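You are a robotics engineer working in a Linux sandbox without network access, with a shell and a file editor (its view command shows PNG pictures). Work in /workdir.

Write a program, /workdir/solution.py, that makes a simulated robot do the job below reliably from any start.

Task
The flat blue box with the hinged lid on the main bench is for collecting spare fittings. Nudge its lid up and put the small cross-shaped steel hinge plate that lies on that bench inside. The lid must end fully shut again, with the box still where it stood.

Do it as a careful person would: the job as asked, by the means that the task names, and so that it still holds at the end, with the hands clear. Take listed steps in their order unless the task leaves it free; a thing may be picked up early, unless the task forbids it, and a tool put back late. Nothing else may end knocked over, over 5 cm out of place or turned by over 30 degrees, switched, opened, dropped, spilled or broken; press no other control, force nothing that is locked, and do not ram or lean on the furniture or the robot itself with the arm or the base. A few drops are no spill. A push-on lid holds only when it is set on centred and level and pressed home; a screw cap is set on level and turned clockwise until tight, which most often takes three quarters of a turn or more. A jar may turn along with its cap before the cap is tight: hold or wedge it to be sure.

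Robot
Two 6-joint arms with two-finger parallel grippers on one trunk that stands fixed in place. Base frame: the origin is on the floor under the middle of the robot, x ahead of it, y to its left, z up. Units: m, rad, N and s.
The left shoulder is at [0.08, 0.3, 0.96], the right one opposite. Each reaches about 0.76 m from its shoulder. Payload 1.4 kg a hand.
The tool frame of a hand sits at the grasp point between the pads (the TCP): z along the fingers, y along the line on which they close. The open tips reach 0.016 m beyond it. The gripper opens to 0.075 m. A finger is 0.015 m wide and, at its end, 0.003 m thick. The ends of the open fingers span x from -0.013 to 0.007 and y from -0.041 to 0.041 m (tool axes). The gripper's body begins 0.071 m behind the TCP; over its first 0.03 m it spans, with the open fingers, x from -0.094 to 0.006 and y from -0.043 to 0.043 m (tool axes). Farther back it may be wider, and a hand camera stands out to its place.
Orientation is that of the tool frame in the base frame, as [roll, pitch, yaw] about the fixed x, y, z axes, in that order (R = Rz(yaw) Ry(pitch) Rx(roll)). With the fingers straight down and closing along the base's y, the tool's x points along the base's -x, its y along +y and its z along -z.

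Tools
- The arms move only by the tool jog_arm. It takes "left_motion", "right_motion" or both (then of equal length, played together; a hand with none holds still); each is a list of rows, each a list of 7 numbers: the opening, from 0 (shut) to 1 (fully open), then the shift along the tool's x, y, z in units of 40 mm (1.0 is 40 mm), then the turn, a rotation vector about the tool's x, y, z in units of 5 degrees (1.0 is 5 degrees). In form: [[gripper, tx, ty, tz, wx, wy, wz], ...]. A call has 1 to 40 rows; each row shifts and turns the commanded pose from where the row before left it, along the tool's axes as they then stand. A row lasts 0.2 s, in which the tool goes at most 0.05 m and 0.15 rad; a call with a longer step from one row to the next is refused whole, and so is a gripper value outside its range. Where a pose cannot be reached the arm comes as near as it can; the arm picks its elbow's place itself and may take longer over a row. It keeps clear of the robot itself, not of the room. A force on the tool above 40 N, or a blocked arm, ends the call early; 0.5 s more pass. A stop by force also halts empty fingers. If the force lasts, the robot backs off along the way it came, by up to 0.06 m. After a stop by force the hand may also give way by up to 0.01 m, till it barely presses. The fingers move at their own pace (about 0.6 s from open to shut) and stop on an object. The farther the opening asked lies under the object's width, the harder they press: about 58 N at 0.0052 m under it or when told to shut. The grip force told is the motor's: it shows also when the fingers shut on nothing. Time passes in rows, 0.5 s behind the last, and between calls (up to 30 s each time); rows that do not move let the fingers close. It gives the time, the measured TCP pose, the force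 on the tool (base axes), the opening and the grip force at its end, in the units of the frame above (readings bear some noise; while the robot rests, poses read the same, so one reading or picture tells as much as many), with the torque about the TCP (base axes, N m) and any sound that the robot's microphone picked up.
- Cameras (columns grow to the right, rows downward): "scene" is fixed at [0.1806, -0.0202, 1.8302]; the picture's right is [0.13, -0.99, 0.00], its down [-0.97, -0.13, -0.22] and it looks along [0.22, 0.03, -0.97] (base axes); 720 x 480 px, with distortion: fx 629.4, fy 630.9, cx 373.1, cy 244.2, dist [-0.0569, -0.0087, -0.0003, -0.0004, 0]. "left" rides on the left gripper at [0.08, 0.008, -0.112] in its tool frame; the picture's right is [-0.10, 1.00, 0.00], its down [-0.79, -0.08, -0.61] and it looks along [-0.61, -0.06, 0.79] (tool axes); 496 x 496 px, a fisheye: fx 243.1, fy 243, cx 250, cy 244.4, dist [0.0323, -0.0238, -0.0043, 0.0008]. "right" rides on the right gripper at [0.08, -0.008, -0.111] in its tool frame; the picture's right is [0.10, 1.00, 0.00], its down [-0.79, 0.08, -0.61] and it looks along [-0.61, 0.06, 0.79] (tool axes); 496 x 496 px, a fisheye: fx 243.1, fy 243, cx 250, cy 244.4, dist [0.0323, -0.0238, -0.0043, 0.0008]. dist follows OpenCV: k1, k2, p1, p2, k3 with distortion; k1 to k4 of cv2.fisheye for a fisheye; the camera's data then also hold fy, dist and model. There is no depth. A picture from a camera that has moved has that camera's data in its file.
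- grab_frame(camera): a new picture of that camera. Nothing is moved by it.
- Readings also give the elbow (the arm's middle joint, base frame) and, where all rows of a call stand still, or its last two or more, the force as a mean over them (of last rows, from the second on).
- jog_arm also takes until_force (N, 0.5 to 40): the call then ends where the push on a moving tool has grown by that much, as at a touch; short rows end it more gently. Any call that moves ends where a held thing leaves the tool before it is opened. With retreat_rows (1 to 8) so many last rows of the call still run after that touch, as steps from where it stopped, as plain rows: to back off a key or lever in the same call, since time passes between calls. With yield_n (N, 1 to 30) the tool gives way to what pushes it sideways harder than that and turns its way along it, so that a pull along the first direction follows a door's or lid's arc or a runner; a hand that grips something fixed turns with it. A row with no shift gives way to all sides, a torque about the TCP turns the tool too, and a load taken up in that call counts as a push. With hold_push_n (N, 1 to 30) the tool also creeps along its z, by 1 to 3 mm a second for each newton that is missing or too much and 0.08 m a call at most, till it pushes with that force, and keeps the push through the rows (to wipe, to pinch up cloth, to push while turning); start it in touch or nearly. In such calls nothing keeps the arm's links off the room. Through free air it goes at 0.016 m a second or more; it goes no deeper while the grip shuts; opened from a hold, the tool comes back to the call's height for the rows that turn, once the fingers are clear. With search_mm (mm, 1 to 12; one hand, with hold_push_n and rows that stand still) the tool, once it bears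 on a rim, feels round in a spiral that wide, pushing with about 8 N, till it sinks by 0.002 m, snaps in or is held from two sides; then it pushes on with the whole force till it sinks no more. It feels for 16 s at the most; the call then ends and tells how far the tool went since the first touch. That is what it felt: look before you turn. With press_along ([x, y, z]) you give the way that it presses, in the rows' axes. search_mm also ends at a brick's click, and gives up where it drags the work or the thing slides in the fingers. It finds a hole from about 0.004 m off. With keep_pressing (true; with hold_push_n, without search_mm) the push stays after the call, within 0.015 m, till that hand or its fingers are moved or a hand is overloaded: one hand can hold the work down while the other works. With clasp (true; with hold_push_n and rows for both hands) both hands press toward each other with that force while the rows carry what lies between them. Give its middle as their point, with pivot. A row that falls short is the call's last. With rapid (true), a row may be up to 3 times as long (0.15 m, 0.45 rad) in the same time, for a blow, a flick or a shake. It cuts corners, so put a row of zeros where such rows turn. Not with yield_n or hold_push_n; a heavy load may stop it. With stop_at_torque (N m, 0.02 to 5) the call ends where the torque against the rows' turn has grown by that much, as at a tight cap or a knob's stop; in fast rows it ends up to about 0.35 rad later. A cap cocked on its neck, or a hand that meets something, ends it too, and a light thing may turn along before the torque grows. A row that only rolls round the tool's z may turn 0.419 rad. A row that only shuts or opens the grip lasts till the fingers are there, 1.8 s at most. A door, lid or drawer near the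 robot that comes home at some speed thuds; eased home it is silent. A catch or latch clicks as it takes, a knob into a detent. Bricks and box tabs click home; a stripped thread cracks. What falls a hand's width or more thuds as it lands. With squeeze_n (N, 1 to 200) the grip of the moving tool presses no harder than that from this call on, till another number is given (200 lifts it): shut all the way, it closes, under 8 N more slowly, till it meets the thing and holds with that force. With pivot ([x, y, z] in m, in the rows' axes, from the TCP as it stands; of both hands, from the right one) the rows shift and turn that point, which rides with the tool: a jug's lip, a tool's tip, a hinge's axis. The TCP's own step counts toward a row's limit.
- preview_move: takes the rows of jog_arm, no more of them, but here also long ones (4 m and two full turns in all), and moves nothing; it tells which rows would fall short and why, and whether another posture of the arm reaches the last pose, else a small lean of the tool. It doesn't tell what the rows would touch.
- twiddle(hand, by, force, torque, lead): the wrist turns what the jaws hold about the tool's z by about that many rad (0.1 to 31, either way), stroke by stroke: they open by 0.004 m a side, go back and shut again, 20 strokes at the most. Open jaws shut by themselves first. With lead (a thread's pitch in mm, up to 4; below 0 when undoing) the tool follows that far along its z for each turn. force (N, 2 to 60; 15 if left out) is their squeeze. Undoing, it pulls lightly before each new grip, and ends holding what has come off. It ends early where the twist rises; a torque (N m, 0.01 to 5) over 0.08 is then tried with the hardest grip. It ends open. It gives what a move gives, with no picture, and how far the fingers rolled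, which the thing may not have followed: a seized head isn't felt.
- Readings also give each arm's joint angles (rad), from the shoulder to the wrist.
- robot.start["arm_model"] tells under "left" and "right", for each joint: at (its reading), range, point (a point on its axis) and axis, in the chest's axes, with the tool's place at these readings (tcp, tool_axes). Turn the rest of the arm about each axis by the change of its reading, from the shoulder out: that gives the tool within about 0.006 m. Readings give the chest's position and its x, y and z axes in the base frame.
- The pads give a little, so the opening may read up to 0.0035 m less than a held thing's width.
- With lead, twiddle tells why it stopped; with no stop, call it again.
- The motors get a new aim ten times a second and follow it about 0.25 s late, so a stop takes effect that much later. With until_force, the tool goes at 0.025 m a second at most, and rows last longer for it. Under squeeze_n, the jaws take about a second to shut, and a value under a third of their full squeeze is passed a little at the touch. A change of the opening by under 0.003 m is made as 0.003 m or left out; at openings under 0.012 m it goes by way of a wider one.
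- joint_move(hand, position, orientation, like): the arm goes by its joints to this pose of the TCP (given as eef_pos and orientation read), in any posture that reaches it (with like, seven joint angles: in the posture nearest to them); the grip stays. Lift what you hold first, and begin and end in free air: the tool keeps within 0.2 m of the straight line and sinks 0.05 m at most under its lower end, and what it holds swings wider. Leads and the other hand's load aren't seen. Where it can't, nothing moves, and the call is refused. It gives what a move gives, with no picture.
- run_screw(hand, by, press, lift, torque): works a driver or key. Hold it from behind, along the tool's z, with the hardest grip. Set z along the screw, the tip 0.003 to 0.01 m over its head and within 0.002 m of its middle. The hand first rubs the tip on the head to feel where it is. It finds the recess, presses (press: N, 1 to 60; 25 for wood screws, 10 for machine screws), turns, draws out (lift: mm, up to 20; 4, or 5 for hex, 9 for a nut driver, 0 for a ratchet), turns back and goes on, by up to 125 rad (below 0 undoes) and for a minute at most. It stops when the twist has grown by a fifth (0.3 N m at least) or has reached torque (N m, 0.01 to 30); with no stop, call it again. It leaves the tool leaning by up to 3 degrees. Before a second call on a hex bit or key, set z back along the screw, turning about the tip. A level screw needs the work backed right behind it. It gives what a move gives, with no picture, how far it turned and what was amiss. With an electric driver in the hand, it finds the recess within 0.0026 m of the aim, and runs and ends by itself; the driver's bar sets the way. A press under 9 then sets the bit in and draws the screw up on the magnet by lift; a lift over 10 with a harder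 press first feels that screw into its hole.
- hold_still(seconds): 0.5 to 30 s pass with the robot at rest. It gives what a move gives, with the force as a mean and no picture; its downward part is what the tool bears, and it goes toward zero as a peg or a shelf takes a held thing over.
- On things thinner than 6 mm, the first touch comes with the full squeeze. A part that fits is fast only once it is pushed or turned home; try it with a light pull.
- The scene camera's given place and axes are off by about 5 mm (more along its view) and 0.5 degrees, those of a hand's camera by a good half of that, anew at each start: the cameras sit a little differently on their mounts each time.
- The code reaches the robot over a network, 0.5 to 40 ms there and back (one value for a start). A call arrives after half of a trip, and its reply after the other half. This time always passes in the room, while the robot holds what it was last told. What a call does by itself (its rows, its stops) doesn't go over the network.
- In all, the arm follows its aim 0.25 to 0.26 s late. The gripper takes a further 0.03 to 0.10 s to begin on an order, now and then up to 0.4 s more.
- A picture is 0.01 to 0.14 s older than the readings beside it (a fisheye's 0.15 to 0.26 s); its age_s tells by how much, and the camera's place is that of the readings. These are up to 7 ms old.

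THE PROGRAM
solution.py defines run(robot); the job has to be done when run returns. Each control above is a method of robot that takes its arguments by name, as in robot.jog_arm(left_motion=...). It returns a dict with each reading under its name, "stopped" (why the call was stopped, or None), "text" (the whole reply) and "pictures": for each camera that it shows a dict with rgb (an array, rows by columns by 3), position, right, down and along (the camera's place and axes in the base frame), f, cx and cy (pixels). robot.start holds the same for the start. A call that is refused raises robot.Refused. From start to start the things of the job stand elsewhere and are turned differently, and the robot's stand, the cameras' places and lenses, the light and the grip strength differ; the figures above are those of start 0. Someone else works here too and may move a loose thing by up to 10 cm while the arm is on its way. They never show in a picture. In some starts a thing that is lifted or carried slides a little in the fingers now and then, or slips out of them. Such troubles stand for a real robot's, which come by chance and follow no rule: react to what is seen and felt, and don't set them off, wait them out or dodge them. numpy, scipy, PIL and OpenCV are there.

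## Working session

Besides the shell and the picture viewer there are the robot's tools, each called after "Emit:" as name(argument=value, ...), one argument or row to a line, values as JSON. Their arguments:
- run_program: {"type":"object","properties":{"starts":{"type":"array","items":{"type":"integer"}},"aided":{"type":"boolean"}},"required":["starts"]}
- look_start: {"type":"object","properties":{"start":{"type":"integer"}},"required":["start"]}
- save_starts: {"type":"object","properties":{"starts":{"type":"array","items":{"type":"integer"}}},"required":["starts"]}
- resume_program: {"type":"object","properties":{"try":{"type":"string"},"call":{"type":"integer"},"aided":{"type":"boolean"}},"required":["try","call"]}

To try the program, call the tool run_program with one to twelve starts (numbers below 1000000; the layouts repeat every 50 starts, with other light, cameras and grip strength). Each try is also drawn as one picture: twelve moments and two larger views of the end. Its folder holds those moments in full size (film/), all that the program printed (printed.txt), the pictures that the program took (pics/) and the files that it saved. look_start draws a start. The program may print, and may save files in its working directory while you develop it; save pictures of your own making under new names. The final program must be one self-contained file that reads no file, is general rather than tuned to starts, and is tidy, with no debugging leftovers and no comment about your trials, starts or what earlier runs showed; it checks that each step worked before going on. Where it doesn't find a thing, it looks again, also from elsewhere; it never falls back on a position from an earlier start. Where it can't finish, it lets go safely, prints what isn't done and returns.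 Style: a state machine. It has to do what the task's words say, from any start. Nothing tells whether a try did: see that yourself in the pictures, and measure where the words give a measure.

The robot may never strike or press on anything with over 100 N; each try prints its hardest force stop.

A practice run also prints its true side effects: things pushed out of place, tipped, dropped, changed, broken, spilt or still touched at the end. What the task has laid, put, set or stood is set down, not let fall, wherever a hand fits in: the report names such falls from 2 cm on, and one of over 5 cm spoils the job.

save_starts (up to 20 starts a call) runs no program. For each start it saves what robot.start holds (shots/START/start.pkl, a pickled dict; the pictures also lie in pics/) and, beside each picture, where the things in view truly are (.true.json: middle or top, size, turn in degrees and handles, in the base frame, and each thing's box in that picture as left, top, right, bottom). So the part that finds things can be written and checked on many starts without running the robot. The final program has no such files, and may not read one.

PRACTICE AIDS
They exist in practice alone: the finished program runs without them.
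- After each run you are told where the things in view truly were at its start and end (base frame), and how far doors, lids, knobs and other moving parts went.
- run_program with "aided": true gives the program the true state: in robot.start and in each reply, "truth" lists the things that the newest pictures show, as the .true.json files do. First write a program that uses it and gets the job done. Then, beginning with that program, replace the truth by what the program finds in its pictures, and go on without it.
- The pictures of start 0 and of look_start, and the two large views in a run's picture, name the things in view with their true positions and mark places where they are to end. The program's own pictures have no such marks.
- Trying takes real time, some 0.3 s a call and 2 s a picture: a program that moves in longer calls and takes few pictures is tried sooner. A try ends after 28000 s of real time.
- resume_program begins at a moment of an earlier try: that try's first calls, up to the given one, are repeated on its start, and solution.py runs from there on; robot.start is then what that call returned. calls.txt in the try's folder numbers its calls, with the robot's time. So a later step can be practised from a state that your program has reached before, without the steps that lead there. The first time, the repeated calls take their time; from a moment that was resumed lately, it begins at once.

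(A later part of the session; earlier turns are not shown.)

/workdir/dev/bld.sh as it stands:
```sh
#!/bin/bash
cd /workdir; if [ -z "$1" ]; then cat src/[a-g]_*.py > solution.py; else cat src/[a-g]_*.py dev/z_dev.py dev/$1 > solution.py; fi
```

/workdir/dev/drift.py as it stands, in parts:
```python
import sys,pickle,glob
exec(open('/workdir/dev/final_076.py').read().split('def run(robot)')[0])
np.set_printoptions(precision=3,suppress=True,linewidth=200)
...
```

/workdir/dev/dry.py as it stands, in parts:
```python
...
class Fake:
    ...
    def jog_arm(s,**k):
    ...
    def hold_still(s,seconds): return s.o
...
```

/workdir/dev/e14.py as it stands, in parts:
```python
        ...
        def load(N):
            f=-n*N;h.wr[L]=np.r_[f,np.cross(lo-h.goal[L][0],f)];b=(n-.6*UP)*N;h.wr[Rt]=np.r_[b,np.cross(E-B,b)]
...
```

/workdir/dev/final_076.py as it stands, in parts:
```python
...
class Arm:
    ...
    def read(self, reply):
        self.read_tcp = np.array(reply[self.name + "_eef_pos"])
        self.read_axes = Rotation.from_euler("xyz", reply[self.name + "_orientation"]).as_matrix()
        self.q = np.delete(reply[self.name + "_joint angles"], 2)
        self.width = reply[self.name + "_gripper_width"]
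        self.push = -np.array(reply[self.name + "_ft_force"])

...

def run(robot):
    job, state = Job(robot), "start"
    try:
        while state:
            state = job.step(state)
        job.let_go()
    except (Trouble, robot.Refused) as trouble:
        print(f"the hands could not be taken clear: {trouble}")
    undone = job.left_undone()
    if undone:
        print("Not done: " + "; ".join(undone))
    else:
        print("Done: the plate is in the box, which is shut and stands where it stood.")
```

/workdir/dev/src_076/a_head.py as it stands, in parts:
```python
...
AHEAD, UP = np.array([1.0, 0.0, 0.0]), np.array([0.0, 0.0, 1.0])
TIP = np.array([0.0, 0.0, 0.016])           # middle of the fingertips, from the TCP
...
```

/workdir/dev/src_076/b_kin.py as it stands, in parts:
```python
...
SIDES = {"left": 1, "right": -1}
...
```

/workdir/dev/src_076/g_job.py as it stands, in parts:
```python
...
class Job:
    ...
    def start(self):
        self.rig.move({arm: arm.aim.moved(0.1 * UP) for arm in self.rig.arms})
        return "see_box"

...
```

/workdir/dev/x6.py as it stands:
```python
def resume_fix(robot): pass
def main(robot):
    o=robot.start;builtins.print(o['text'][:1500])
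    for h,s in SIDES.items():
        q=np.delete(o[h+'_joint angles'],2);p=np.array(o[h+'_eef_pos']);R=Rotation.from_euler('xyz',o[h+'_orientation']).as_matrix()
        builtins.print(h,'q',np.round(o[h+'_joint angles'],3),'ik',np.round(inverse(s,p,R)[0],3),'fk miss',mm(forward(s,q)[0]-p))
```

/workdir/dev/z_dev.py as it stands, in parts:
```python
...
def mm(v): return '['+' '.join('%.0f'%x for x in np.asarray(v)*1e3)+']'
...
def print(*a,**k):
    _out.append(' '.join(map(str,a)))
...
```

```bash
cd /workdir && dev/bld.sh && md5sum solution.py && python - <<'E'
import glob
for r in ('076_start2018','077_start2018'):
    L=[l.split() for l in open(f'runs/{r}/calls.txt')];t=0;out=[]
    for l in L[:205]:
        out.append(('%.1f'%(float(l[1])-t) if l[3]=='jog_arm' else l[3][0].upper()+(l[0] if l[3][0]=='g' else '')));t=float(l[1])
    print(r,' '.join(out));print()
E
python dev/drift.py 077; grep -E "sight|->|touch" runs/077_start2018/full.txt | cut -c1-130 | head -40
```

```text
659b8a128712ed84221498b9247d7b8a  solution.py
076_start2018 2.4 2.0 G3 5.1 H G6 2.1 H G9 1.5 0.8 0.8 H G14 1.3 0.8 0.7 0.8 0.7 0.8 1.2 0.8 1.4 0.9 H 1.2 0.8 0.7 1.0 0.7 1.0 0.9 1.0 0.9 1.1 0.7 0.8 1.1 0.8 1.3 1.2 1.2 1.7 0.8 3.4 G46 8.9 H G49 G50 1.5 0.7 0.8 0.7 0.8 0.7 1.7 1.1 1.7 1.2 0.7 0.8 0.7 0.8 0.7 1.4 1.2 1.1 0.8 0.7 0.8 4.6 G73 6.8 H G76 G77 1.3 0.8 0.7 0.8 0.7 0.8 1.6 1.1 1.4 1.1 0.8 0.7 0.8 0.7 1.1 1.1 1.2 0.7 0.8 0.7 4.1 G99 5.8 H G102 G103 1.5 0.7 0.8 0.7 0.8 0.7 H G111 G112 1.0 0.8 0.8 0.8 0.7 0.8 1.0 1.0 1.0 1.3 1.4 1.4 1.3 1.3 1.4 1.0 0.9 1.0 0.9 1.0 0.9 1.0 1.2 1.3 4.2 G138 6.5 H G141 5.6 H G144 G145 1.5 0.8 0.8 0.7 0.8 0.7 H G153 G154 1.1 0.8 0.8 0.7 0.8 0.7 1.0 0.9 1.2 1.4 1.3 1.4 1.3 1.2 0.8 0.9 0.8 0.9 0.8 0.9 0.8 0.9 1.1 0.9 0.8 1.0 0.7 1.0 0.7 1.0 0.7 1.0 0.7 1.2 0.7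 1.0 0.8 0.9 0.8 0.9 0.8 1.1 1.4 0.7 0.8 0.7 4.5 G202 4.9 H G205

077_start2018 2.4 2.0 G3 5.2 H G6 2.1 H G9 1.6 0.7 H G13 1.3 0.8 0.7 0.8 0.8 0.8 1.1 0.8 1.3 1.3 H 1.2 0.7 0.8 0.7 1.0 0.9 0.7 1.0 0.7 1.0 0.9 1.0 0.9 0.8 0.7 0.8 0.7 1.2 0.7 1.4 1.3 1.2 1.5 0.8 3.4 G50 8.8 H G53 G54 1.5 0.7 0.8 0.8 0.7 1.8 1.3 1.4 1.1 0.8 0.7 0.8 0.8 0.7 1.0 1.1 1.2 4.7 G73 7.0 H G76 G77 1.4 0.7 1.6 1.1 1.4 1.2 0.7 0.8 0.7 0.8 1.1 1.2 1.1 0.8 4.0 G93 5.7 H G96 G97 1.5 0.8 H G101 G102 1.2 0.7 0.8 0.7 0.7 0.8 1.0 0.9 1.0 1.3 1.4 1.3 1.4 1.3 1.0 1.0 0.9 1.1 0.9 1.0 0.9 1.2 1.4 0.7 4.4 G128 6.8 H G131 5.4 H G134 G135 1.5 0.8 H G139 G140 1.1 0.8 0.7 1.0 0.8 0.8 0.9 1.0 0.9 1.4 1.4 1.3 1.4 1.3 1.4 0.7 1.0 1.0 0.9 0.8 0.9 0.8 1.0 0.7 1.0 0.7 1.0 0.9 1.1 1.0 0.9 0.8 0.9 1.0 1.1 1.4 4.4 G178 4.9 H G181 1.6 0.8 0.8 0.7 H G187 1.3 0.7 0.8 0.8 1.1 0.8 1.3 1.2 0.7 0.8 0.7 H G200 1.3 0.9 0.7 0.8 0.7

077_start2001
   l: 1/1 3/0 5/1 2/1 4/1 3/0 5/1 7/1 3/1 5/1 3/0 4/0
   r: 2/1 2/1 4/1 3/0 5/1 3/1 2/0 4/0 2/1 5/1 4/0 4/0
077_start2018
   l: 6/1 4/0 6/1 2/1 5/1 3/1 4/0 4/1 5/0 5/1 4/1 3/1
   r: 7/1 4/1 4/1 2/0 7/1 5/0 3/0 9/1 6/1 3/1 2/1 6/1
see_box -> see_plate seen (493 -82 139.7) lid 0 votes 37 #3 t4 true (490 -83 -220.5) lid -0.0 tilt 0 plate [0.568, 0.132, 0.884] t
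see_plate -> pick_plate plate (572 133 36.0) s0.73 l sk270 t28>30 #3 t4 true (490 -83 -220.5) lid -0.0 tilt 0 plate [0.568, 0.132,
  sight 6 left [-1 4 -6] [2.9 2.5 0.2] m75/63+12
  touch 22 [0 -0 1] push [0 -1 -6] w36
pick_plate -> put_plate #28 t32 true (490 -83 -220.5) lid -0.0 tilt 0 plate [0.568, 0.133, 0.895] t1
  touch 44 [-1 -0 0] push [1 0 -7] w15
put_plate -> see_box #48 t51 true (490 -83 -220.5) lid -0.0 tilt 0 plate [0.534, 0.241, 0.884] t0
see_box -> see_plate seen (493 -82 139.7) lid 0 votes 77 #50 t55 true (490 -83 -220.5) lid -0.0 tilt 0 plate [0.534, 0.241, 0.884]
see_plate -> bring_box plate (536 241 81.0)  #50 t55 true (490 -83 -220.5) lid -0.0 tilt 0 plate [0.534, 0.241, 0.884] t0
  slide (493 -82 139.7) -> (480 0 139.7) l[79 -19] t30 r[-79 19] t30
  sight 53 left [4 8 -9] [ 3.2  1.3 -0.7] m166/155+11
  sight 54 right [1 -6 -6] [-1.2  2.7  0.3] m159/153+6
bring_box -> see_box #71 t82 true (484 0 -218.1) lid -0.0 tilt 0 plate [0.534, 0.241, 0.884] t0
see_box -> see_plate seen (486 0 142.4) lid 0 votes 111 #73 t87  plate [0.534, 0.241, 0.884] t0
see_plate -> bring_box plate (536 241 81.0)  #73 t87  plate [0.534, 0.241, 0.884] t0
  slide (486 0 142.4) -> (480 0 90.0) l[79 -19] t35 r[-79 19] t35
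  sight 76 left [4 7 -9] [ 3.   1.6 -0.5] m178/165+14
  sight 77 right [-1 -7 -7] [-2.1  2.3  0.3] m174/165+9
bring_box -> see_box #91 t110 true (478 -7 90.0) lid -0.0 tilt 0 plate [0.534, 0.241, 0.884] t0
see_box -> see_plate seen (481 -7 90.3) lid 0 votes 151 #93 t114  plate [0.534, 0.241, 0.884] t0
see_plate -> unlatch plate (536 241 81.0)  #93 t114  plate [0.534, 0.241, 0.884] t0
  sight 96 left [6 -2 -8] [1.8 2.  0.5] m140/129+11
  sight 97 right [7 1 -4] [-1.1  2.2 -0.8] m164/154+10
  sight 101 left [6 -1 -8] [2.3 2.2 0.5] m163/157+7
  sight 102 right [7 1 -5] [-1.5  2.  -1.1] m184/173+11
unlatch -> see_box #126 t149 true (483 -9 88.9) lid 2.6 tilt 0 plate [0.534, 0.241, 0.884] t0
see_box -> see_plate seen (487 -9 89.6) lid 0 votes 151 #128 t154  plate [0.534, 0.241, 0.884] t0
see_plate -> raise_lid plate (536 241 81.0)  #128 t154  plate [0.534, 0.241, 0.884] t0
  sight 131 right [10 -1 -11] [-1.9  1.9  0. ] m158/150+16
  sight 134 left [7 -1 -7] [1.6 1.9 0.6] m146/125+22
  sight 135 right [9 3 -5] [-0.8  1.9 -0.2] m164/143+21
  sight 139 left [8 -1 -9] [1.9 1.5 0.5] m169/149+20
  sight 140 right [9 1 -6] [-1.1  1.7 -0.5] m185/165+20
raise_lid -> see_box #176 t208 true (483 -10 88.9) lid 105.0 tilt 0 plate [0.534, 0.241, 0.884] t0
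see_box -> see_plate seen (485 -9 89.4) lid 105 votes 151 #178 t213  plate [0.534, 0.241, 0.884] t0
see_plate -> pick_plate plate (536 241 81.0) s0.58 l sk270 t16>20 #178 t213  plate [0.534, 0.241, 0.884] t0
  touch 194 [6 0 9] push [-0 -0 -4] w36
  touch 209 [2 -1 -1] push [4 0 -6] w36
pick_plate -> put_plate #212 t248 true (483 -10 88.9) lid 105.0 tilt 0 plate [0.534, 0.243, 0.899] t0
  sight 220 left [2 4 -5] [ 2.4  2.7 -1.2] m138/138+0
```

```bash
cd /workdir && python - <<'E'
# longest runs of one-row corrections per try: a sign of settles that do not converge
import glob,numpy as np
for d in sorted(glob.glob('runs/07[56]*')):
    try: L=[l.split() for l in open(d+'/calls.txt')]
    except Exception as e: print(d,e);continue
    t=0;run=0;R=[]
    for l in L:
        dt=float(l[1])-t;t=float(l[1])
        if l[3]=='jog_arm' and dt<.86: run+=1
        else:
            if run>=5 and l[3]=='hold_still': R.append(int(l[0]))
            run=0
    print(d[5:],len(L),'calls; 6-try settles before a picture at',R)
E
```

```text
075_start1003 373 calls; 6-try settles before a picture at []
075_start1008 480 calls; 6-try settles before a picture at [169, 293, 301, 309, 317]
075_start1012 329 calls; 6-try settles before a picture at []
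075_start1014 494 calls; 6-try settles before a picture at []
075_start1020 360 calls; 6-try settles before a picture at []
075_start1023 366 calls; 6-try settles before a picture at []
075_start1025 425 calls; 6-try settles before a picture at []
075_start1027 365 calls; 6-try settles before a picture at []
075_start1042 444 calls; 6-try settles before a picture at []
075_start1044 433 calls; 6-try settles before a picture at []
076_start2001 371 calls; 6-try settles before a picture at []
076_start2004 386 calls; 6-try settles before a picture at []
076_start2005 349 calls; 6-try settles before a picture at []
076_start2006 357 calls; 6-try settles before a picture at []
076_start2007 358 calls; 6-try settles before a picture at []
076_start2011 368 calls; 6-try settles before a picture at []
076_start2018 450 calls; 6-try settles before a picture at [110, 152, 212, 229, 266, 274, 282, 290]
076_start2019 371 calls; 6-try settles before a picture at []
076_start2021 377 calls; 6-try settles before a picture at []
076_start2024 275 calls; 6-try settles before a picture at []
076_start2028 347 calls; 6-try settles before a picture at []
076_start2029 324 calls; 6-try settles before a picture at []
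```

```bash
cd /workdir && dev/bld.sh x6.py
```

```text
(no output)
```

Emit:
resume_program(
  try="076_start2018",
  call=24,
)

```text
start 2018: the program ran to its end; ended at 28 s after 0 calls; force stops 0; side effects: hinge plate is still touched; picture: runs/079_start2018/film.png
truly, at the start (base frame, m): hinge plate middle [0.568, 0.132, 0.884], turned 35.0 degrees; round knob middle [0.585, -0.344, 0.892], turned 90.0 degrees; lunch box middle [0.49, -0.083, 0.901], turned -41.0 degrees; lunch box lid middle [0.488, -0.085, 0.947], turned to -0.0 degrees (shut 0.0, open 105.0); freshly glued block middle [0.46, 0.64, 0.905], turned -88.0 degrees; freshly glued block middle [0.52, 0.64, 0.905], turned -90.0 degrees; dark pine sample middle [0.625, 0.59, 0.89], turned -87.0 degrees
truly, at the end (base frame, m): hinge plate middle [0.569, 0.132, 0.885], turned 34.0 degrees; right runner screw middle [0.79, 0.19, 0.896], slid to 0.014 (shut 0.0, open 0.014); lunch box middle [0.49, -0.083, 0.901], turned -41.0 degrees; lunch box lid middle [0.488, -0.085, 0.947], turned to -0.0 degrees (shut 0.0, open 105.0); middle runner screw middle [0.79, 0.3, 0.91], slid to 0.0 (shut 0.0, open 0.014); marked drawer front middle [0.79, -0.08, 0.901], turned -90.0 degrees; round knob middle [0.585, -0.344, 0.892], turned 90.0 degrees; left runner screw middle [0.79, 0.41, 0.91], slid to 0.0 (shut 0.0, open 0.014); freshly filled sample board middle [0.5, -0.78, 0.889], turned -93.0 degrees
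truly, parts that move: lunch box lid turns from 0 (shut) to 105 (open) degrees: -0 at the start, -0 to -0 on the way, -0 at the end; right runner screw slides from 0 (shut) to 14 (open) mm: 14 at the start, 14 to 14 on the way, 14 at the end; middle runner screw slides from 0 (shut) to 14 (open) mm: 0 at the start, 0 to 0 on the way, 0 at the end; left runner screw slides from 0 (shut) to 14 (open) mm: 0 at the start, 0 to 0 on the way, 0 at the end
time_s: 27.9
left_eef_pos: [0.5668, 0.1325, 0.9054]
left_orientation: [3.13, 0.565, 2.178]
left_ft_force: [8.5, -1.0, 8.0]
left_wrist_torque: [0.07, 0.16, 0.01]
left_gripper_width: 0.0148
left_grasp_force: 51.9
left_joint angles: [0.258, 0.787, 0.0, 1.066, 0.831, 1.225, -0.621]
left_elbow: [0.2599, 0.2471, 1.146]
right_eef_pos: [0.2865, -0.4709, 1.0107]
right_orientation: [3.141, 0.235, 2.499]
right_ft_force: [0.8, 0.0, -0.2]
right_wrist_torque: [-0.03, 0.03, 0.01]
right_gripper_width: 0.0751
right_grasp_force: 0.0
right_joint angles: [-0.646, 0.0, 0.0, 1.688, 1.216, 1.571, -0.003]
right_elbow: [0.076, -0.3118, 1.2239]
left joints allow a turn about the tool's z of: [1.396, -2.793]
chest position: [-0.0002, 0.0, 0.9598]
chest axes: [[1.0, 0.0, 0.0002], [0.0, 1.0, 0.0], [-0.0002, 0.0, 1.0]]
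left q [ 0.258  0.787  0.     1.066  0.831  1.225 -0.621] ik [ 0.259  0.789  1.063  0.833  1.226 -0.62 ] fk miss [-0 0 0]
right q [-0.646  0.     0.     1.688  1.216  1.571 -0.003] ik [-0.647  0.001  1.688  1.217  1.569 -0.004] fk miss [0 -0 0]
end #0 t0  cpu 0
```

```bash
cd /workdir && cat > dev/x6.py <<'E'
def resume_fix(robot): pass
def main(robot):
    o=robot.start;builtins.print('stopped',o.get('stopped'),[l for l in o['text'].split('\n') if not l.startswith(('left_','right_','chest','time_s'))])
    for h,s in SIDES.items():
        p=np.array(o[h+'_eef_pos']);R=Rotation.from_euler('xyz',o[h+'_orientation']).as_matrix()
        builtins.print(h,'tip',mm(p+R@TIP),'z',np.round(R[:,2],2),'q',np.round(o[h+'_joint angles'],3),'F',o[h+'_ft_force'])
E
dev/bld.sh x6.py
```

```text
(no output)
```

Emit:
resume_program(
  try="076_start2018",
  call=47,
)

```text
start 2018: the program ran to its end; ended at 60 s after 0 calls; force stops 0; side effects: none; picture: runs/080_start2018/film.png
truly, at the start (base frame, m): hinge plate middle [0.568, 0.132, 0.884], turned 35.0 degrees; round knob middle [0.585, -0.344, 0.892], turned 90.0 degrees; lunch box middle [0.49, -0.083, 0.901], turned -41.0 degrees; lunch box lid middle [0.488, -0.085, 0.947], turned to -0.0 degrees (shut 0.0, open 105.0); freshly glued block middle [0.46, 0.64, 0.905], turned -88.0 degrees; freshly glued block middle [0.52, 0.64, 0.905], turned -90.0 degrees; dark pine sample middle [0.625, 0.59, 0.89], turned -87.0 degrees
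truly, at the end (base frame, m): hinge plate middle [0.531, 0.236, 0.884], turned 81.0 degrees; lunch box lid middle [0.488, -0.085, 0.947], turned to -0.0 degrees (shut 0.0, open 105.0); lunch box middle [0.49, -0.083, 0.901], turned -41.0 degrees; round knob middle [0.585, -0.344, 0.892], turned 90.0 degrees; marked drawer front middle [0.79, -0.08, 0.901], turned -90.0 degrees; filled trim board middle [0.75, -0.4, 0.889], turned -88.0 degrees; right runner screw middle [0.79, 0.19, 0.896], slid to 0.014 (shut 0.0, open 0.014)
truly, parts that move: lunch box lid turns from 0 (shut) to 105 (open) degrees: -0 at the start, -0 to -0 on the way, -0 at the end; right runner screw slides from 0 (shut) to 14 (open) mm: 14 at the start, 14 to 14 on the way, 14 at the end; middle runner screw slides from 0 (shut) to 14 (open) mm: 0 at the start, 0 to 0 on the way, 0 at the end; left runner screw slides from 0 (shut) to 14 (open) mm: 0 at the start, 0 to 0 on the way, 0 at the end
stopped None ["left joints allow a turn about the tool's z of: [2.094, -1.92]", "right joints allow a turn about the tool's z of: [2.618, -1.571]"]
left tip [430 -11 982] z [ 0.46 -0.32 -0.83] q [0.716 0.412 0.    1.333 0.806 1.632 0.058] F [0.0, 0.9, 0.3]
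right tip [532 -158 993] z [ 0.37  0.33 -0.87] q [ 0.244  0.593  0.     0.979  1.1    1.34  -0.428] F [-5.9, -1.0, -2.3]
end #0 t0  cpu 0
```

Emit:
resume_program(
  try="076_start2018",
  call=59,
)

```text
start 2018: the program ran to its end; ended at 71 s after 0 calls; force stops 0; side effects: lunch box was pushed out of place; lunch box lid is still touched; picture: runs/081_start2018/film.png
truly, at the start (base frame, m): hinge plate middle [0.568, 0.132, 0.884], turned 35.0 degrees; round knob middle [0.585, -0.344, 0.892], turned 90.0 degrees; lunch box middle [0.49, -0.083, 0.901], turned -41.0 degrees; lunch box lid middle [0.488, -0.085, 0.947], turned to -0.0 degrees (shut 0.0, open 105.0); freshly glued block middle [0.46, 0.64, 0.905], turned -88.0 degrees; freshly glued block middle [0.52, 0.64, 0.905], turned -90.0 degrees; dark pine sample middle [0.625, 0.59, 0.89], turned -87.0 degrees
truly, at the end (base frame, m): hinge plate middle [0.531, 0.236, 0.884], turned 81.0 degrees; lunch box lid middle [0.495, -0.033, 0.947], turned to -0.0 degrees (shut 0.0, open 105.0); lunch box middle [0.496, -0.031, 0.901], turned -39.0 degrees; marked drawer front middle [0.79, -0.08, 0.901], turned -90.0 degrees; round knob middle [0.585, -0.344, 0.892], turned 90.0 degrees; filled trim board middle [0.75, -0.4, 0.889], turned -88.0 degrees; right runner screw middle [0.79, 0.19, 0.896], slid to 0.014 (shut 0.0, open 0.014); middle runner screw middle [0.79, 0.3, 0.91], slid to 0.0 (shut 0.0, open 0.014)
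truly, parts that move: lunch box lid turns from 0 (shut) to 105 (open) degrees: -0 at the start, -0 to -0 on the way, -0 at the end; right runner screw slides from 0 (shut) to 14 (open) mm: 14 at the start, 14 to 14 on the way, 14 at the end; middle runner screw slides from 0 (shut) to 14 (open) mm: 0 at the start, 0 to 0 on the way, 0 at the end
stopped None ["left joints allow a turn about the tool's z of: [2.094, -2.094]", "right joints allow a turn about the tool's z of: [2.269, -1.745]"]
left tip [442 30 964] z [ 0.45 -0.4  -0.8 ] q [ 0.583  0.295  0.     1.585  0.618  1.489 -0.003] F [-1.4, -1.9, 9.8]
right tip [544 -85 960] z [ 0.46  0.28 -0.84] q [ 0.415  0.644  0.     1.051  0.887  1.496 -0.281] F [-6.2, -6.9, 6.4]
end #0 t0  cpu 0
```

Emit:
resume_program(
  try="076_start2018",
  call=71,
)

```text
start 2018: the program ran to its end; ended at 82 s after 0 calls; force stops 0; side effects: lunch box was pushed out of place; picture: runs/082_start2018/film.png
truly, at the start (base frame, m): hinge plate middle [0.568, 0.132, 0.884], turned 35.0 degrees; round knob middle [0.585, -0.344, 0.892], turned 90.0 degrees; lunch box middle [0.49, -0.083, 0.901], turned -41.0 degrees; lunch box lid middle [0.488, -0.085, 0.947], turned to -0.0 degrees (shut 0.0, open 105.0); freshly glued block middle [0.46, 0.64, 0.905], turned -88.0 degrees; freshly glued block middle [0.52, 0.64, 0.905], turned -90.0 degrees; dark pine sample middle [0.625, 0.59, 0.89], turned -87.0 degrees
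truly, at the end (base frame, m): hinge plate middle [0.531, 0.236, 0.884], turned 81.0 degrees; lunch box lid middle [0.482, -0.001, 0.947], turned to -0.0 degrees (shut 0.0, open 105.0); lunch box middle [0.484, 0.001, 0.902], turned -40.0 degrees; marked drawer front middle [0.79, -0.08, 0.901], turned -90.0 degrees; round knob middle [0.585, -0.344, 0.892], turned 90.0 degrees; right runner screw middle [0.79, 0.19, 0.896], slid to 0.014 (shut 0.0, open 0.014); filled trim board middle [0.75, -0.4, 0.889], turned -88.0 degrees; middle runner screw middle [0.79, 0.3, 0.91], slid to 0.0 (shut 0.0, open 0.014)
truly, parts that move: lunch box lid turns from 0 (shut) to 105 (open) degrees: -0 at the start, -0 to -0 on the way, -0 at the end; right runner screw slides from 0 (shut) to 14 (open) mm: 14 at the start, 14 to 14 on the way, 14 at the end; middle runner screw slides from 0 (shut) to 14 (open) mm: 0 at the start, 0 to 0 on the way, 0 at the end
stopped None ["left joints allow a turn about the tool's z of: [2.094, -2.094]"]
left tip [416 68 977] z [ 0.42 -0.33 -0.85] q [ 0.559  0.209  0.     1.604  0.773  1.515 -0.035] F [2.3, 0.0, -0.5]
right tip [524 -62 994] z [ 0.41  0.35 -0.84] q [ 0.447  0.639  0.     0.922  1.025  1.435 -0.246] F [-4.2, -0.8, -2.2]
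end #0 t0  cpu 0
```

Emit:
resume_program(
  try="076_start2018",
  call=42,
)

```text
start 2018: the program ran to its end; ended at 46 s after 0 calls; force stops 0; side effects: none; picture: runs/083_start2018/film.png
truly, at the start (base frame, m): hinge plate middle [0.568, 0.132, 0.884], turned 35.0 degrees; round knob middle [0.585, -0.344, 0.892], turned 90.0 degrees; lunch box middle [0.49, -0.083, 0.901], turned -41.0 degrees; lunch box lid middle [0.488, -0.085, 0.947], turned to -0.0 degrees (shut 0.0, open 105.0); freshly glued block middle [0.46, 0.64, 0.905], turned -88.0 degrees; freshly glued block middle [0.52, 0.64, 0.905], turned -90.0 degrees; dark pine sample middle [0.625, 0.59, 0.89], turned -87.0 degrees
truly, at the end (base frame, m): hinge plate middle [0.531, 0.237, 0.884], turned 81.0 degrees; right runner screw middle [0.79, 0.19, 0.896], slid to 0.014 (shut 0.0, open 0.014); middle runner screw middle [0.79, 0.3, 0.91], slid to 0.0 (shut 0.0, open 0.014); left runner screw middle [0.79, 0.41, 0.91], slid to 0.0 (shut 0.0, open 0.014); lunch box middle [0.49, -0.083, 0.901], turned -41.0 degrees; lunch box lid middle [0.488, -0.085, 0.947], turned to -0.0 degrees (shut 0.0, open 105.0); round knob middle [0.585, -0.344, 0.892], turned 90.0 degrees; dark pine sample middle [0.625, 0.59, 0.89], turned -87.0 degrees; pale pine sample middle [0.7, 0.58, 0.89], turned -90.0 degrees; freshly filled sample board middle [0.5, -0.78, 0.889], turned -93.0 degrees; marked drawer front middle [0.79, -0.08, 0.901], turned -90.0 degrees
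truly, parts that move: lunch box lid turns from 0 (shut) to 105 (open) degrees: -0 at the start, -0 to -0 on the way, -0 at the end; right runner screw slides from 0 (shut) to 14 (open) mm: 14 at the start, 14 to 14 on the way, 14 at the end; middle runner screw slides from 0 (shut) to 14 (open) mm: 0 at the start, 0 to 0 on the way, 0 at the end; left runner screw slides from 0 (shut) to 14 (open) mm: 0 at the start, 0 to 0 on the way, 0 at the end
stopped None ["left joints allow a turn about the tool's z of: [2.094, -2.094]"]
left tip [536 236 895] z [ 0.58 -0.11 -0.8 ] q [0.113 0.4   0.    1.719 0.387 1.525 0.014] F [-3.0, 0.2, 0.2]
right tip [290 -473 996] z [ 0.19 -0.14 -0.97] q [-0.646  0.     0.     1.688  1.216  1.571 -0.002] F [0.8, 0.0, 0.0]
end #0 t0  cpu 0
```

```bash
cd /workdir && python - <<'E'
import pickle,glob
seen={}
for d in sorted(glob.glob('runs/*/log.pkl')):
    try: L=pickle.load(open(d,'rb'))
    except Exception: continue
    for i,(n,k,o) in enumerate(L):
        if o.get('stopped'): seen.setdefault(str(o['stopped'])[:110],[]).append('%s#%d'%(d.split('/')[1],i))
for k,v in seen.items(): print(k,len(v),v[-4:])
E
```

```text
stopped in row 1 (left hand): the arm was blocked (hand on something outside); the commanded pose is now the m 4 ['026_start38#31', '034_start138#25', '034_start188#22', '046_start38#35']
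stopped in row 2 (right hand): the force on the tool passed its limit at 40 N (the readings are from after the 1 ['032_start38#28']
stopped in row 1 (left hand): the force on the tool passed its limit at 40 N (the readings are from after the  2 ['033_start38#47', '057_start16#80']
stopped in row 1 (left hand): the force on the tool passed its limit at 41 N (the readings are from after the  1 ['040_start138#135']
stopped in row 6 (left hand): the arm was blocked (hand on something outside); the commanded pose is now the m 1 ['043_start138#8']
stopped in row 2 (left hand): the arm was blocked (hand on something outside); the commanded pose is now the m 1 ['047_start38#50']
stopped in row 1 (right hand): the held thing left the tool; the commanded pose is now the measured one 1 ['052_start38#70']
stopped in row 5 (right hand): the force on the tool passed its limit at 40 N (the readings are from after the 1 ['067_start34#93']
stopped in row 3 (right hand): the force on the tool passed its limit at 40 N (the readings are from after the 1 ['067_start372#249']
```

Emit:
resume_program(
  try="076_start2018",
  call=41,
)

```text
start 2018: the program ran to its end; ended at 44 s after 0 calls; force stops 0; side effects: hinge plate is still touched; picture: runs/084_start2018/film.png
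truly, at the start (base frame, m): hinge plate middle [0.568, 0.132, 0.884], turned 35.0 degrees; round knob middle [0.585, -0.344, 0.892], turned 90.0 degrees; lunch box middle [0.49, -0.083, 0.901], turned -41.0 degrees; lunch box lid middle [0.488, -0.085, 0.947], turned to -0.0 degrees (shut 0.0, open 105.0); freshly glued block middle [0.46, 0.64, 0.905], turned -88.0 degrees; freshly glued block middle [0.52, 0.64, 0.905], turned -90.0 degrees; dark pine sample middle [0.625, 0.59, 0.89], turned -87.0 degrees
truly, at the end (base frame, m): hinge plate middle [0.529, 0.237, 0.885], turned 81.0 degrees; right runner screw middle [0.79, 0.19, 0.896], slid to 0.014 (shut 0.0, open 0.014); middle runner screw middle [0.79, 0.3, 0.91], slid to 0.0 (shut 0.0, open 0.014); left runner screw middle [0.79, 0.41, 0.91], slid to 0.0 (shut 0.0, open 0.014); lunch box middle [0.49, -0.083, 0.901], turned -41.0 degrees; lunch box lid middle [0.488, -0.085, 0.947], turned to -0.0 degrees (shut 0.0, open 105.0); round knob middle [0.585, -0.344, 0.892], turned 90.0 degrees; dark pine sample middle [0.625, 0.59, 0.89], turned -87.0 degrees; pale pine sample middle [0.7, 0.58, 0.89], turned -90.0 degrees; freshly filled sample board middle [0.5, -0.78, 0.889], turned -93.0 degrees; marked drawer front middle [0.79, -0.08, 0.901], turned -90.0 degrees
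truly, parts that move: lunch box lid turns from 0 (shut) to 105 (open) degrees: -0 at the start, -0 to -0 on the way, -0 at the end; right runner screw slides from 0 (shut) to 14 (open) mm: 14 at the start, 14 to 14 on the way, 14 at the end; middle runner screw slides from 0 (shut) to 14 (open) mm: 0 at the start, 0 to 0 on the way, 0 at the end; left runner screw slides from 0 (shut) to 14 (open) mm: 0 at the start, 0 to 0 on the way, 0 at the end
stopped None ["left hand out of reach, approached as far as the arm can: row 1 (row 1: the arm can't take that pose from this posture; short by 0.0 m and 0.07 rad)", "left joints allow a turn about the tool's z of: [2.094, -2.094]"]
left tip [533 235 894] z [ 0.54 -0.11 -0.83] q [0.117 0.431 0.    1.653 0.476 1.52  0.01 ] F [0.5, 0.3, 0.4]
right tip [290 -473 996] z [ 0.19 -0.14 -0.97] q [-0.646  0.     0.     1.688  1.216  1.571 -0.002] F [-0.1, -0.6, -0.8]
end #0 t0  cpu 0
```

```bash
cd /workdir && python - <<'E'
import pickle,glob
for r,i in (('052_start38',70),('067_start372',249),('047_start38',50)):
    L=pickle.load(open(f'runs/{r}/log.pkl','rb'));print(r,L[i][2]['stopped'])
E
```

```text
052_start38 stopped in row 1 (right hand): the held thing left the tool; the commanded pose is now the measured one
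067_start372 stopped in row 3 (right hand): the force on the tool passed its limit at 40 N (the readings are from after the stop); the commanded pose is now the measured one
047_start38 stopped in row 2 (left hand): the arm was blocked (hand on something outside); the commanded pose is now the measured one
```

```bash
cd /workdir && dev/bld.sh && python - <<'E'
import pickle,glob,re
exec(open('/workdir/dev/final_076.py').read().split('def run(robot)')[0])
np.set_printoptions(precision=2,suppress=True,linewidth=200)
def rd(o,h): return np.array(o[h+'_eef_pos']),Rotation.from_euler('xyz',o[h+'_orientation']).as_matrix()
n=0;kinds={}
for d in sorted(glob.glob('runs/*/log.pkl')):
    try: L=pickle.load(open(d,'rb'))
    except Exception: continue
    n+=1
    for i,(nm,k,o) in enumerate(L):
        for l in o['text'].split('\n'):
            if 'short by' in l or 'out of reach' in l:
                h=l.split()[0]
                if int(d[5:8])>=44: print(d[5:-8],i,nm,np.delete(o[h+'_joint angles'],2) if h in SIDES else '',len(k.get(h+'_motion',[])),l[len(h)+52:230])
                kinds.setdefault(re.sub(r'[\d.]+','#',l)[:150],[]).append(d)
print(n,'logs')
for k,v in sorted(kinds.items(),key=lambda kv:-len(kv[1]))[:8]: print(len(v),k)
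E
```

```text
084_start2018 0 start [0.12 0.43 1.65 0.48 1.52 0.01] 0 : row 1 (row 1: the arm can't take that pose from this posture; short by 0.0 m and 0.07 rad)
93 logs
2 left hand out of reach, approached as far as the arm can: row # (row #: joint # at its end (# is at the shoulder); short by # m and # rad)
2 right hand out of reach, approached as far as the arm can: row # (row #: joint # at its end (# is at the shoulder); short by # m and # rad)
2 left hand out of reach, approached as far as the arm can: row # (row #: the arm would meet the other arm; short by # m and # rad)
2 right hand out of reach, approached as far as the arm can: row # (row #: the arm would meet the other arm; short by # m and # rad)
1 left hand out of reach, approached as far as the arm can: row # (row #: the arm can't take that pose from this posture; short by # m and # rad)
```

```bash
cd /workdir && cat > dev/x7.py <<'E'
def resume_fix(robot): pass
def show(t,o):
    p=np.array(o['left_eef_pos']);R=Rotation.from_euler('xyz',o['left_orientation']).as_matrix()
    builtins.print(t,'t',o['time_s'],'tip',mm(p+R@TIP),'z',np.round(R[:,2],3),'w',o['left_gripper_width'],[l[50:] for l in o['text'].split('\n') if 'short' in l])
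    return R
def main(robot):
    R=show('before',robot.start);w=robot.start['left_gripper_width']+.018
    show('open',robot.jog_arm(left_motion=[[w*k/4/.075,0,0,STEP,0,0,0] for k in (1,2,3,4)]))
    show('up',robot.jog_arm(left_motion=[[w/.075,*(R.T@UP*.5),0,0,0]]*4))
    show('rest',robot.hold_still(seconds=1))
STEP=0.0
E
dev/bld.sh x7.py
```

```text
(no output)
```

Emit:
resume_program(
  try="076_start2018",
  call=40,
)

```text
start 2018: the program ran to its end; ended at 47 s after 3 calls; force stops 0; side effects: none; picture: runs/085_start2018/film.png
truly, at the start (base frame, m): hinge plate middle [0.568, 0.132, 0.884], turned 35.0 degrees; round knob middle [0.585, -0.344, 0.892], turned 90.0 degrees; lunch box middle [0.49, -0.083, 0.901], turned -41.0 degrees; lunch box lid middle [0.488, -0.085, 0.947], turned to -0.0 degrees (shut 0.0, open 105.0); freshly glued block middle [0.46, 0.64, 0.905], turned -88.0 degrees; freshly glued block middle [0.52, 0.64, 0.905], turned -90.0 degrees; dark pine sample middle [0.625, 0.59, 0.89], turned -87.0 degrees
truly, at the end (base frame, m): hinge plate middle [0.527, 0.238, 0.884], turned 83.0 degrees; middle runner screw middle [0.79, 0.3, 0.91], slid to 0.0 (shut 0.0, open 0.014); right runner screw middle [0.79, 0.19, 0.896], slid to 0.014 (shut 0.0, open 0.014); lunch box lid middle [0.488, -0.085, 0.947], turned to -0.0 degrees (shut 0.0, open 105.0); lunch box middle [0.49, -0.083, 0.901], turned -41.0 degrees; left runner screw middle [0.79, 0.41, 0.91], slid to 0.0 (shut 0.0, open 0.014); round knob middle [0.585, -0.344, 0.892], turned 90.0 degrees; dark pine sample middle [0.625, 0.59, 0.89], turned -87.0 degrees; pale pine sample middle [0.7, 0.58, 0.89], turned -90.0 degrees; freshly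 filled sample board middle [0.5, -0.78, 0.889], turned -93.0 degrees; marked drawer front middle [0.79, -0.08, 0.901], turned -90.0 degrees
truly, parts that move: lunch box lid turns from 0 (shut) to 105 (open) degrees: -0 at the start, -0 to -0 on the way, -0 at the end; right runner screw slides from 0 (shut) to 14 (open) mm: 14 at the start, 14 to 14 on the way, 14 at the end; middle runner screw slides from 0 (shut) to 14 (open) mm: 0 at the start, 0 to 0 on the way, 0 at the end; left runner screw slides from 0 (shut) to 14 (open) mm: 0 at the start, 0 to 0 on the way, 0 at the end
before t 43.1 tip [532 236 892] z [ 0.534 -0.11  -0.838] w 0.0148 []
open t 44.3 tip [534 235 894] z [ 0.544 -0.11  -0.832] w 0.0148 ["rm can: row 1 (row 1: the arm can't take that pose from this posture; short by 0.0 m and 0.07 rad)"]
up t 45.6 tip [520 237 946] z [ 0.526 -0.108 -0.844] w 0.0329 []
rest t 47.2 tip [520 237 946] z [ 0.526 -0.108 -0.844] w 0.0329 []
!! 1 None ["left hand out of reach, approached as far as the arm can:  / end #3 t47  cpu 0
```

```bash
cd /workdir && sed -i 's/^STEP=0.0/STEP=-0.015/' dev/x7.py && dev/bld.sh x7.py
```

```text
(no output)
```

Emit:
resume_program(
  try="076_start2018",
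  call=40,
)

```text
start 2018: the program ran to its end; ended at 49 s after 3 calls; force stops 0; side effects: none; picture: runs/086_start2018/film.png
truly, at the start (base frame, m): hinge plate middle [0.568, 0.132, 0.884], turned 35.0 degrees; round knob middle [0.585, -0.344, 0.892], turned 90.0 degrees; lunch box middle [0.49, -0.083, 0.901], turned -41.0 degrees; lunch box lid middle [0.488, -0.085, 0.947], turned to -0.0 degrees (shut 0.0, open 105.0); freshly glued block middle [0.46, 0.64, 0.905], turned -88.0 degrees; freshly glued block middle [0.52, 0.64, 0.905], turned -90.0 degrees; dark pine sample middle [0.625, 0.59, 0.89], turned -87.0 degrees
truly, at the end (base frame, m): hinge plate middle [0.527, 0.243, 0.884], turned 83.0 degrees; middle runner screw middle [0.79, 0.3, 0.91], slid to 0.0 (shut 0.0, open 0.014); right runner screw middle [0.79, 0.19, 0.896], slid to 0.014 (shut 0.0, open 0.014); lunch box lid middle [0.488, -0.085, 0.947], turned to -0.0 degrees (shut 0.0, open 105.0); left runner screw middle [0.79, 0.41, 0.91], slid to 0.0 (shut 0.0, open 0.014); lunch box middle [0.49, -0.083, 0.901], turned -41.0 degrees; round knob middle [0.585, -0.344, 0.892], turned 90.0 degrees; dark pine sample middle [0.625, 0.59, 0.89], turned -87.0 degrees; pale pine sample middle [0.7, 0.58, 0.89], turned -90.0 degrees; freshly filled sample board middle [0.5, -0.78, 0.889], turned -93.0 degrees; marked drawer front middle [0.79, -0.08, 0.901], turned -90.0 degrees
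truly, parts that move: lunch box lid turns from 0 (shut) to 105 (open) degrees: -0 at the start, -0 to -0 on the way, -0 at the end; right runner screw slides from 0 (shut) to 14 (open) mm: 14 at the start, 14 to 14 on the way, 14 at the end; middle runner screw slides from 0 (shut) to 14 (open) mm: 0 at the start, 0 to 0 on the way, 0 at the end; left runner screw slides from 0 (shut) to 14 (open) mm: 0 at the start, 0 to 0 on the way, 0 at the end
before t 43.1 tip [532 236 892] z [ 0.534 -0.11  -0.838] w 0.0148 []
open t 45.7 tip [532 235 892] z [ 0.532 -0.113 -0.839] w 0.0329 []
up t 47.0 tip [524 236 952] z [ 0.479 -0.106 -0.871] w 0.0329 []
rest t 48.6 tip [524 236 952] z [ 0.479 -0.106 -0.871] w 0.0329 []
end #3 t49  cpu 0
```

```bash
cd /workdir && dev/bld.sh && ls runs/077_start2001/pics | grep -E "^(1[89]|2[0-3])" | tr '\n' ' ' && python - <<'E'
import pickle
exec(open('/workdir/dev/final_076.py').read().split('def run(robot)')[0])
np.set_printoptions(precision=3,suppress=True,linewidth=200)
L=pickle.load(open('runs/077_start2001/log.pkl','rb'));ims=[]
for i in range(175,201):
    n,k,o=L[i];T={t['name']:t for t in o.get('truth') or [] if 'centre' in t}
    if n=='jog_arm':
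        p=np.array(o['left_eef_pos']);R=Rotation.from_euler('xyz',o['left_orientation']).as_matrix()
        B=T.get('lunch box');P=T.get('hinge plate')
        print(i,len(k['left_motion']),'tip',(p+R@TIP-[0,0,.88])*1e3//1,'z',R[:,2],'F',o['left_ft_force'],'box',B and B['centre'],'plate',P and (P['centre'],P['tilt']))
    if n=='grab_frame': ims.append(o['pictures'][k['camera']]['rgb'][...,::-1])
cv2.imwrite('/tmp/a.png',np.hstack(ims))
E
```

```text
188_scene.json 188_scene.png 191_left.json 191_left.png 195_left.json 195_left.png 211_left.json 211_left.png 214_left.json 214_left.png 217_left.json 217_left.png 233_scene.json 233_scene.png 236_left.json 236_left.png 237_right.json 237_right.png 175 3 tip [505. 304.  16.] z [ 0.063 -0.047 -0.997] F [-6.7, 0.5, -2.5] box [0.516, -0.006, 0.902] plate ([0.502, 0.307, 0.9], 1)
176 4 tip [508. 259.  15.] z [ 0.114 -0.051 -0.992] F [8.3, -0.3, 1.3] box [0.516, -0.006, 0.902] plate ([0.506, 0.261, 0.894], 4)
177 4 tip [507. 212.  16.] z [ 0.168 -0.041 -0.985] F [6.8, -1.5, 0.7] box [0.516, -0.006, 0.902] plate ([0.506, 0.214, 0.895], 7)
178 5 tip [509. 165.  51.] z [ 0.232 -0.024 -0.972] F [9.5, -2.6, 3.0] box [0.516, -0.006, 0.902] plate ([0.507, 0.166, 0.929], 11)
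179 5 tip [508. 117.  65.] z [ 0.296 -0.017 -0.955] F [-9.3, 5.2, -4.1] box [0.516, -0.006, 0.902] plate ([0.507, 0.117, 0.943], 15)
180 1 tip [509. 119.  56.] z [ 0.276  0.002 -0.961] F [-5.2, 3.0, -1.5] box [0.516, -0.006, 0.902] plate ([0.507, 0.119, 0.934], 13)
183 5 tip [511.  74.  64.] z [ 0.412  0.057 -0.909] F [-4.9, 3.3, -0.7] box [0.517, -0.02, 0.902] plate ([0.509, 0.073, 0.942], 22)
186 4 tip [503.  10.  60.] z [ 0.459  0.106 -0.882] F [-9.4, 8.4, -4.5] box [0.517, -0.02, 0.902] plate ([0.501, 0.009, 0.937], 25)
189 4 tip [507.  10.  21.] z [ 0.463  0.102 -0.88 ] F [8.9, -8.1, 5.3] box [0.517, -0.02, 0.902] plate ([0.503, 0.008, 0.898], 23)
190 1 tip [507.  10.  22.] z [ 0.47   0.097 -0.878] F [6.7, -5.5, 2.5] box [0.517, -0.02, 0.902] plate ([0.503, 0.008, 0.898], 23)
191 1 tip [506.  10.  22.] z [ 0.47   0.095 -0.877] F [5.5, -4.4, 1.2] box [0.517, -0.02, 0.902] plate ([0.503, 0.008, 0.898], 23)
192 1 tip [505.  11.  22.] z [ 0.463  0.089 -0.882] F [2.4, -3.0, -1.9] box [0.517, -0.02, 0.902] plate ([0.502, 0.008, 0.899], 23)
193 1 tip [505.  11.  24.] z [ 0.464  0.091 -0.881] F [0.6, -1.5, -0.5] box [0.517, -0.02, 0.902] plate ([0.502, 0.009, 0.901], 23)
194 1 tip [506.  11.  26.] z [ 0.47   0.094 -0.878] F [-1.0, 1.0, -2.4] box [0.517, -0.02, 0.902] plate ([0.503, 0.01, 0.902], 23)
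195 3 tip [506.  10.  22.] z [ 0.474  0.091 -0.876] F [7.8, -6.6, 1.6] box [0.517, -0.02, 0.902] plate ([0.503, 0.009, 0.898], 23)
196 1 tip [506.  10.  22.] z [ 0.484  0.085 -0.871] F [7.0, -6.0, 4.7] box [0.517, -0.02, 0.902] plate ([0.503, 0.009, 0.898], 24)
197 4 tip [507.  11.  20.] z [ 0.477  0.089 -0.875] F [-6.2, 4.9, 3.1] box [0.517, -0.02, 0.902] plate ([0.504, 0.009, 0.898], 23)
198 4 tip [504.  14.   6.] z [ 0.458  0.111 -0.882] F [-4.2, 3.5, 1.7] box [0.518, -0.023, 0.902] plate ([0.502, 0.007, 0.888], 0)
199 3 tip [504.  14.   6.] z [ 0.472  0.099 -0.876] F [-3.0, 1.2, 0.0] box [0.518, -0.023, 0.902] plate ([0.502, 0.007, 0.888], 0)
200 5 tip [506.  14.  67.] z [ 0.478  0.096 -0.873] F [-5.0, 3.3, -3.1] box [0.518, -0.023, 0.902] plate ([0.502, 0.007, 0.888], 0)
```

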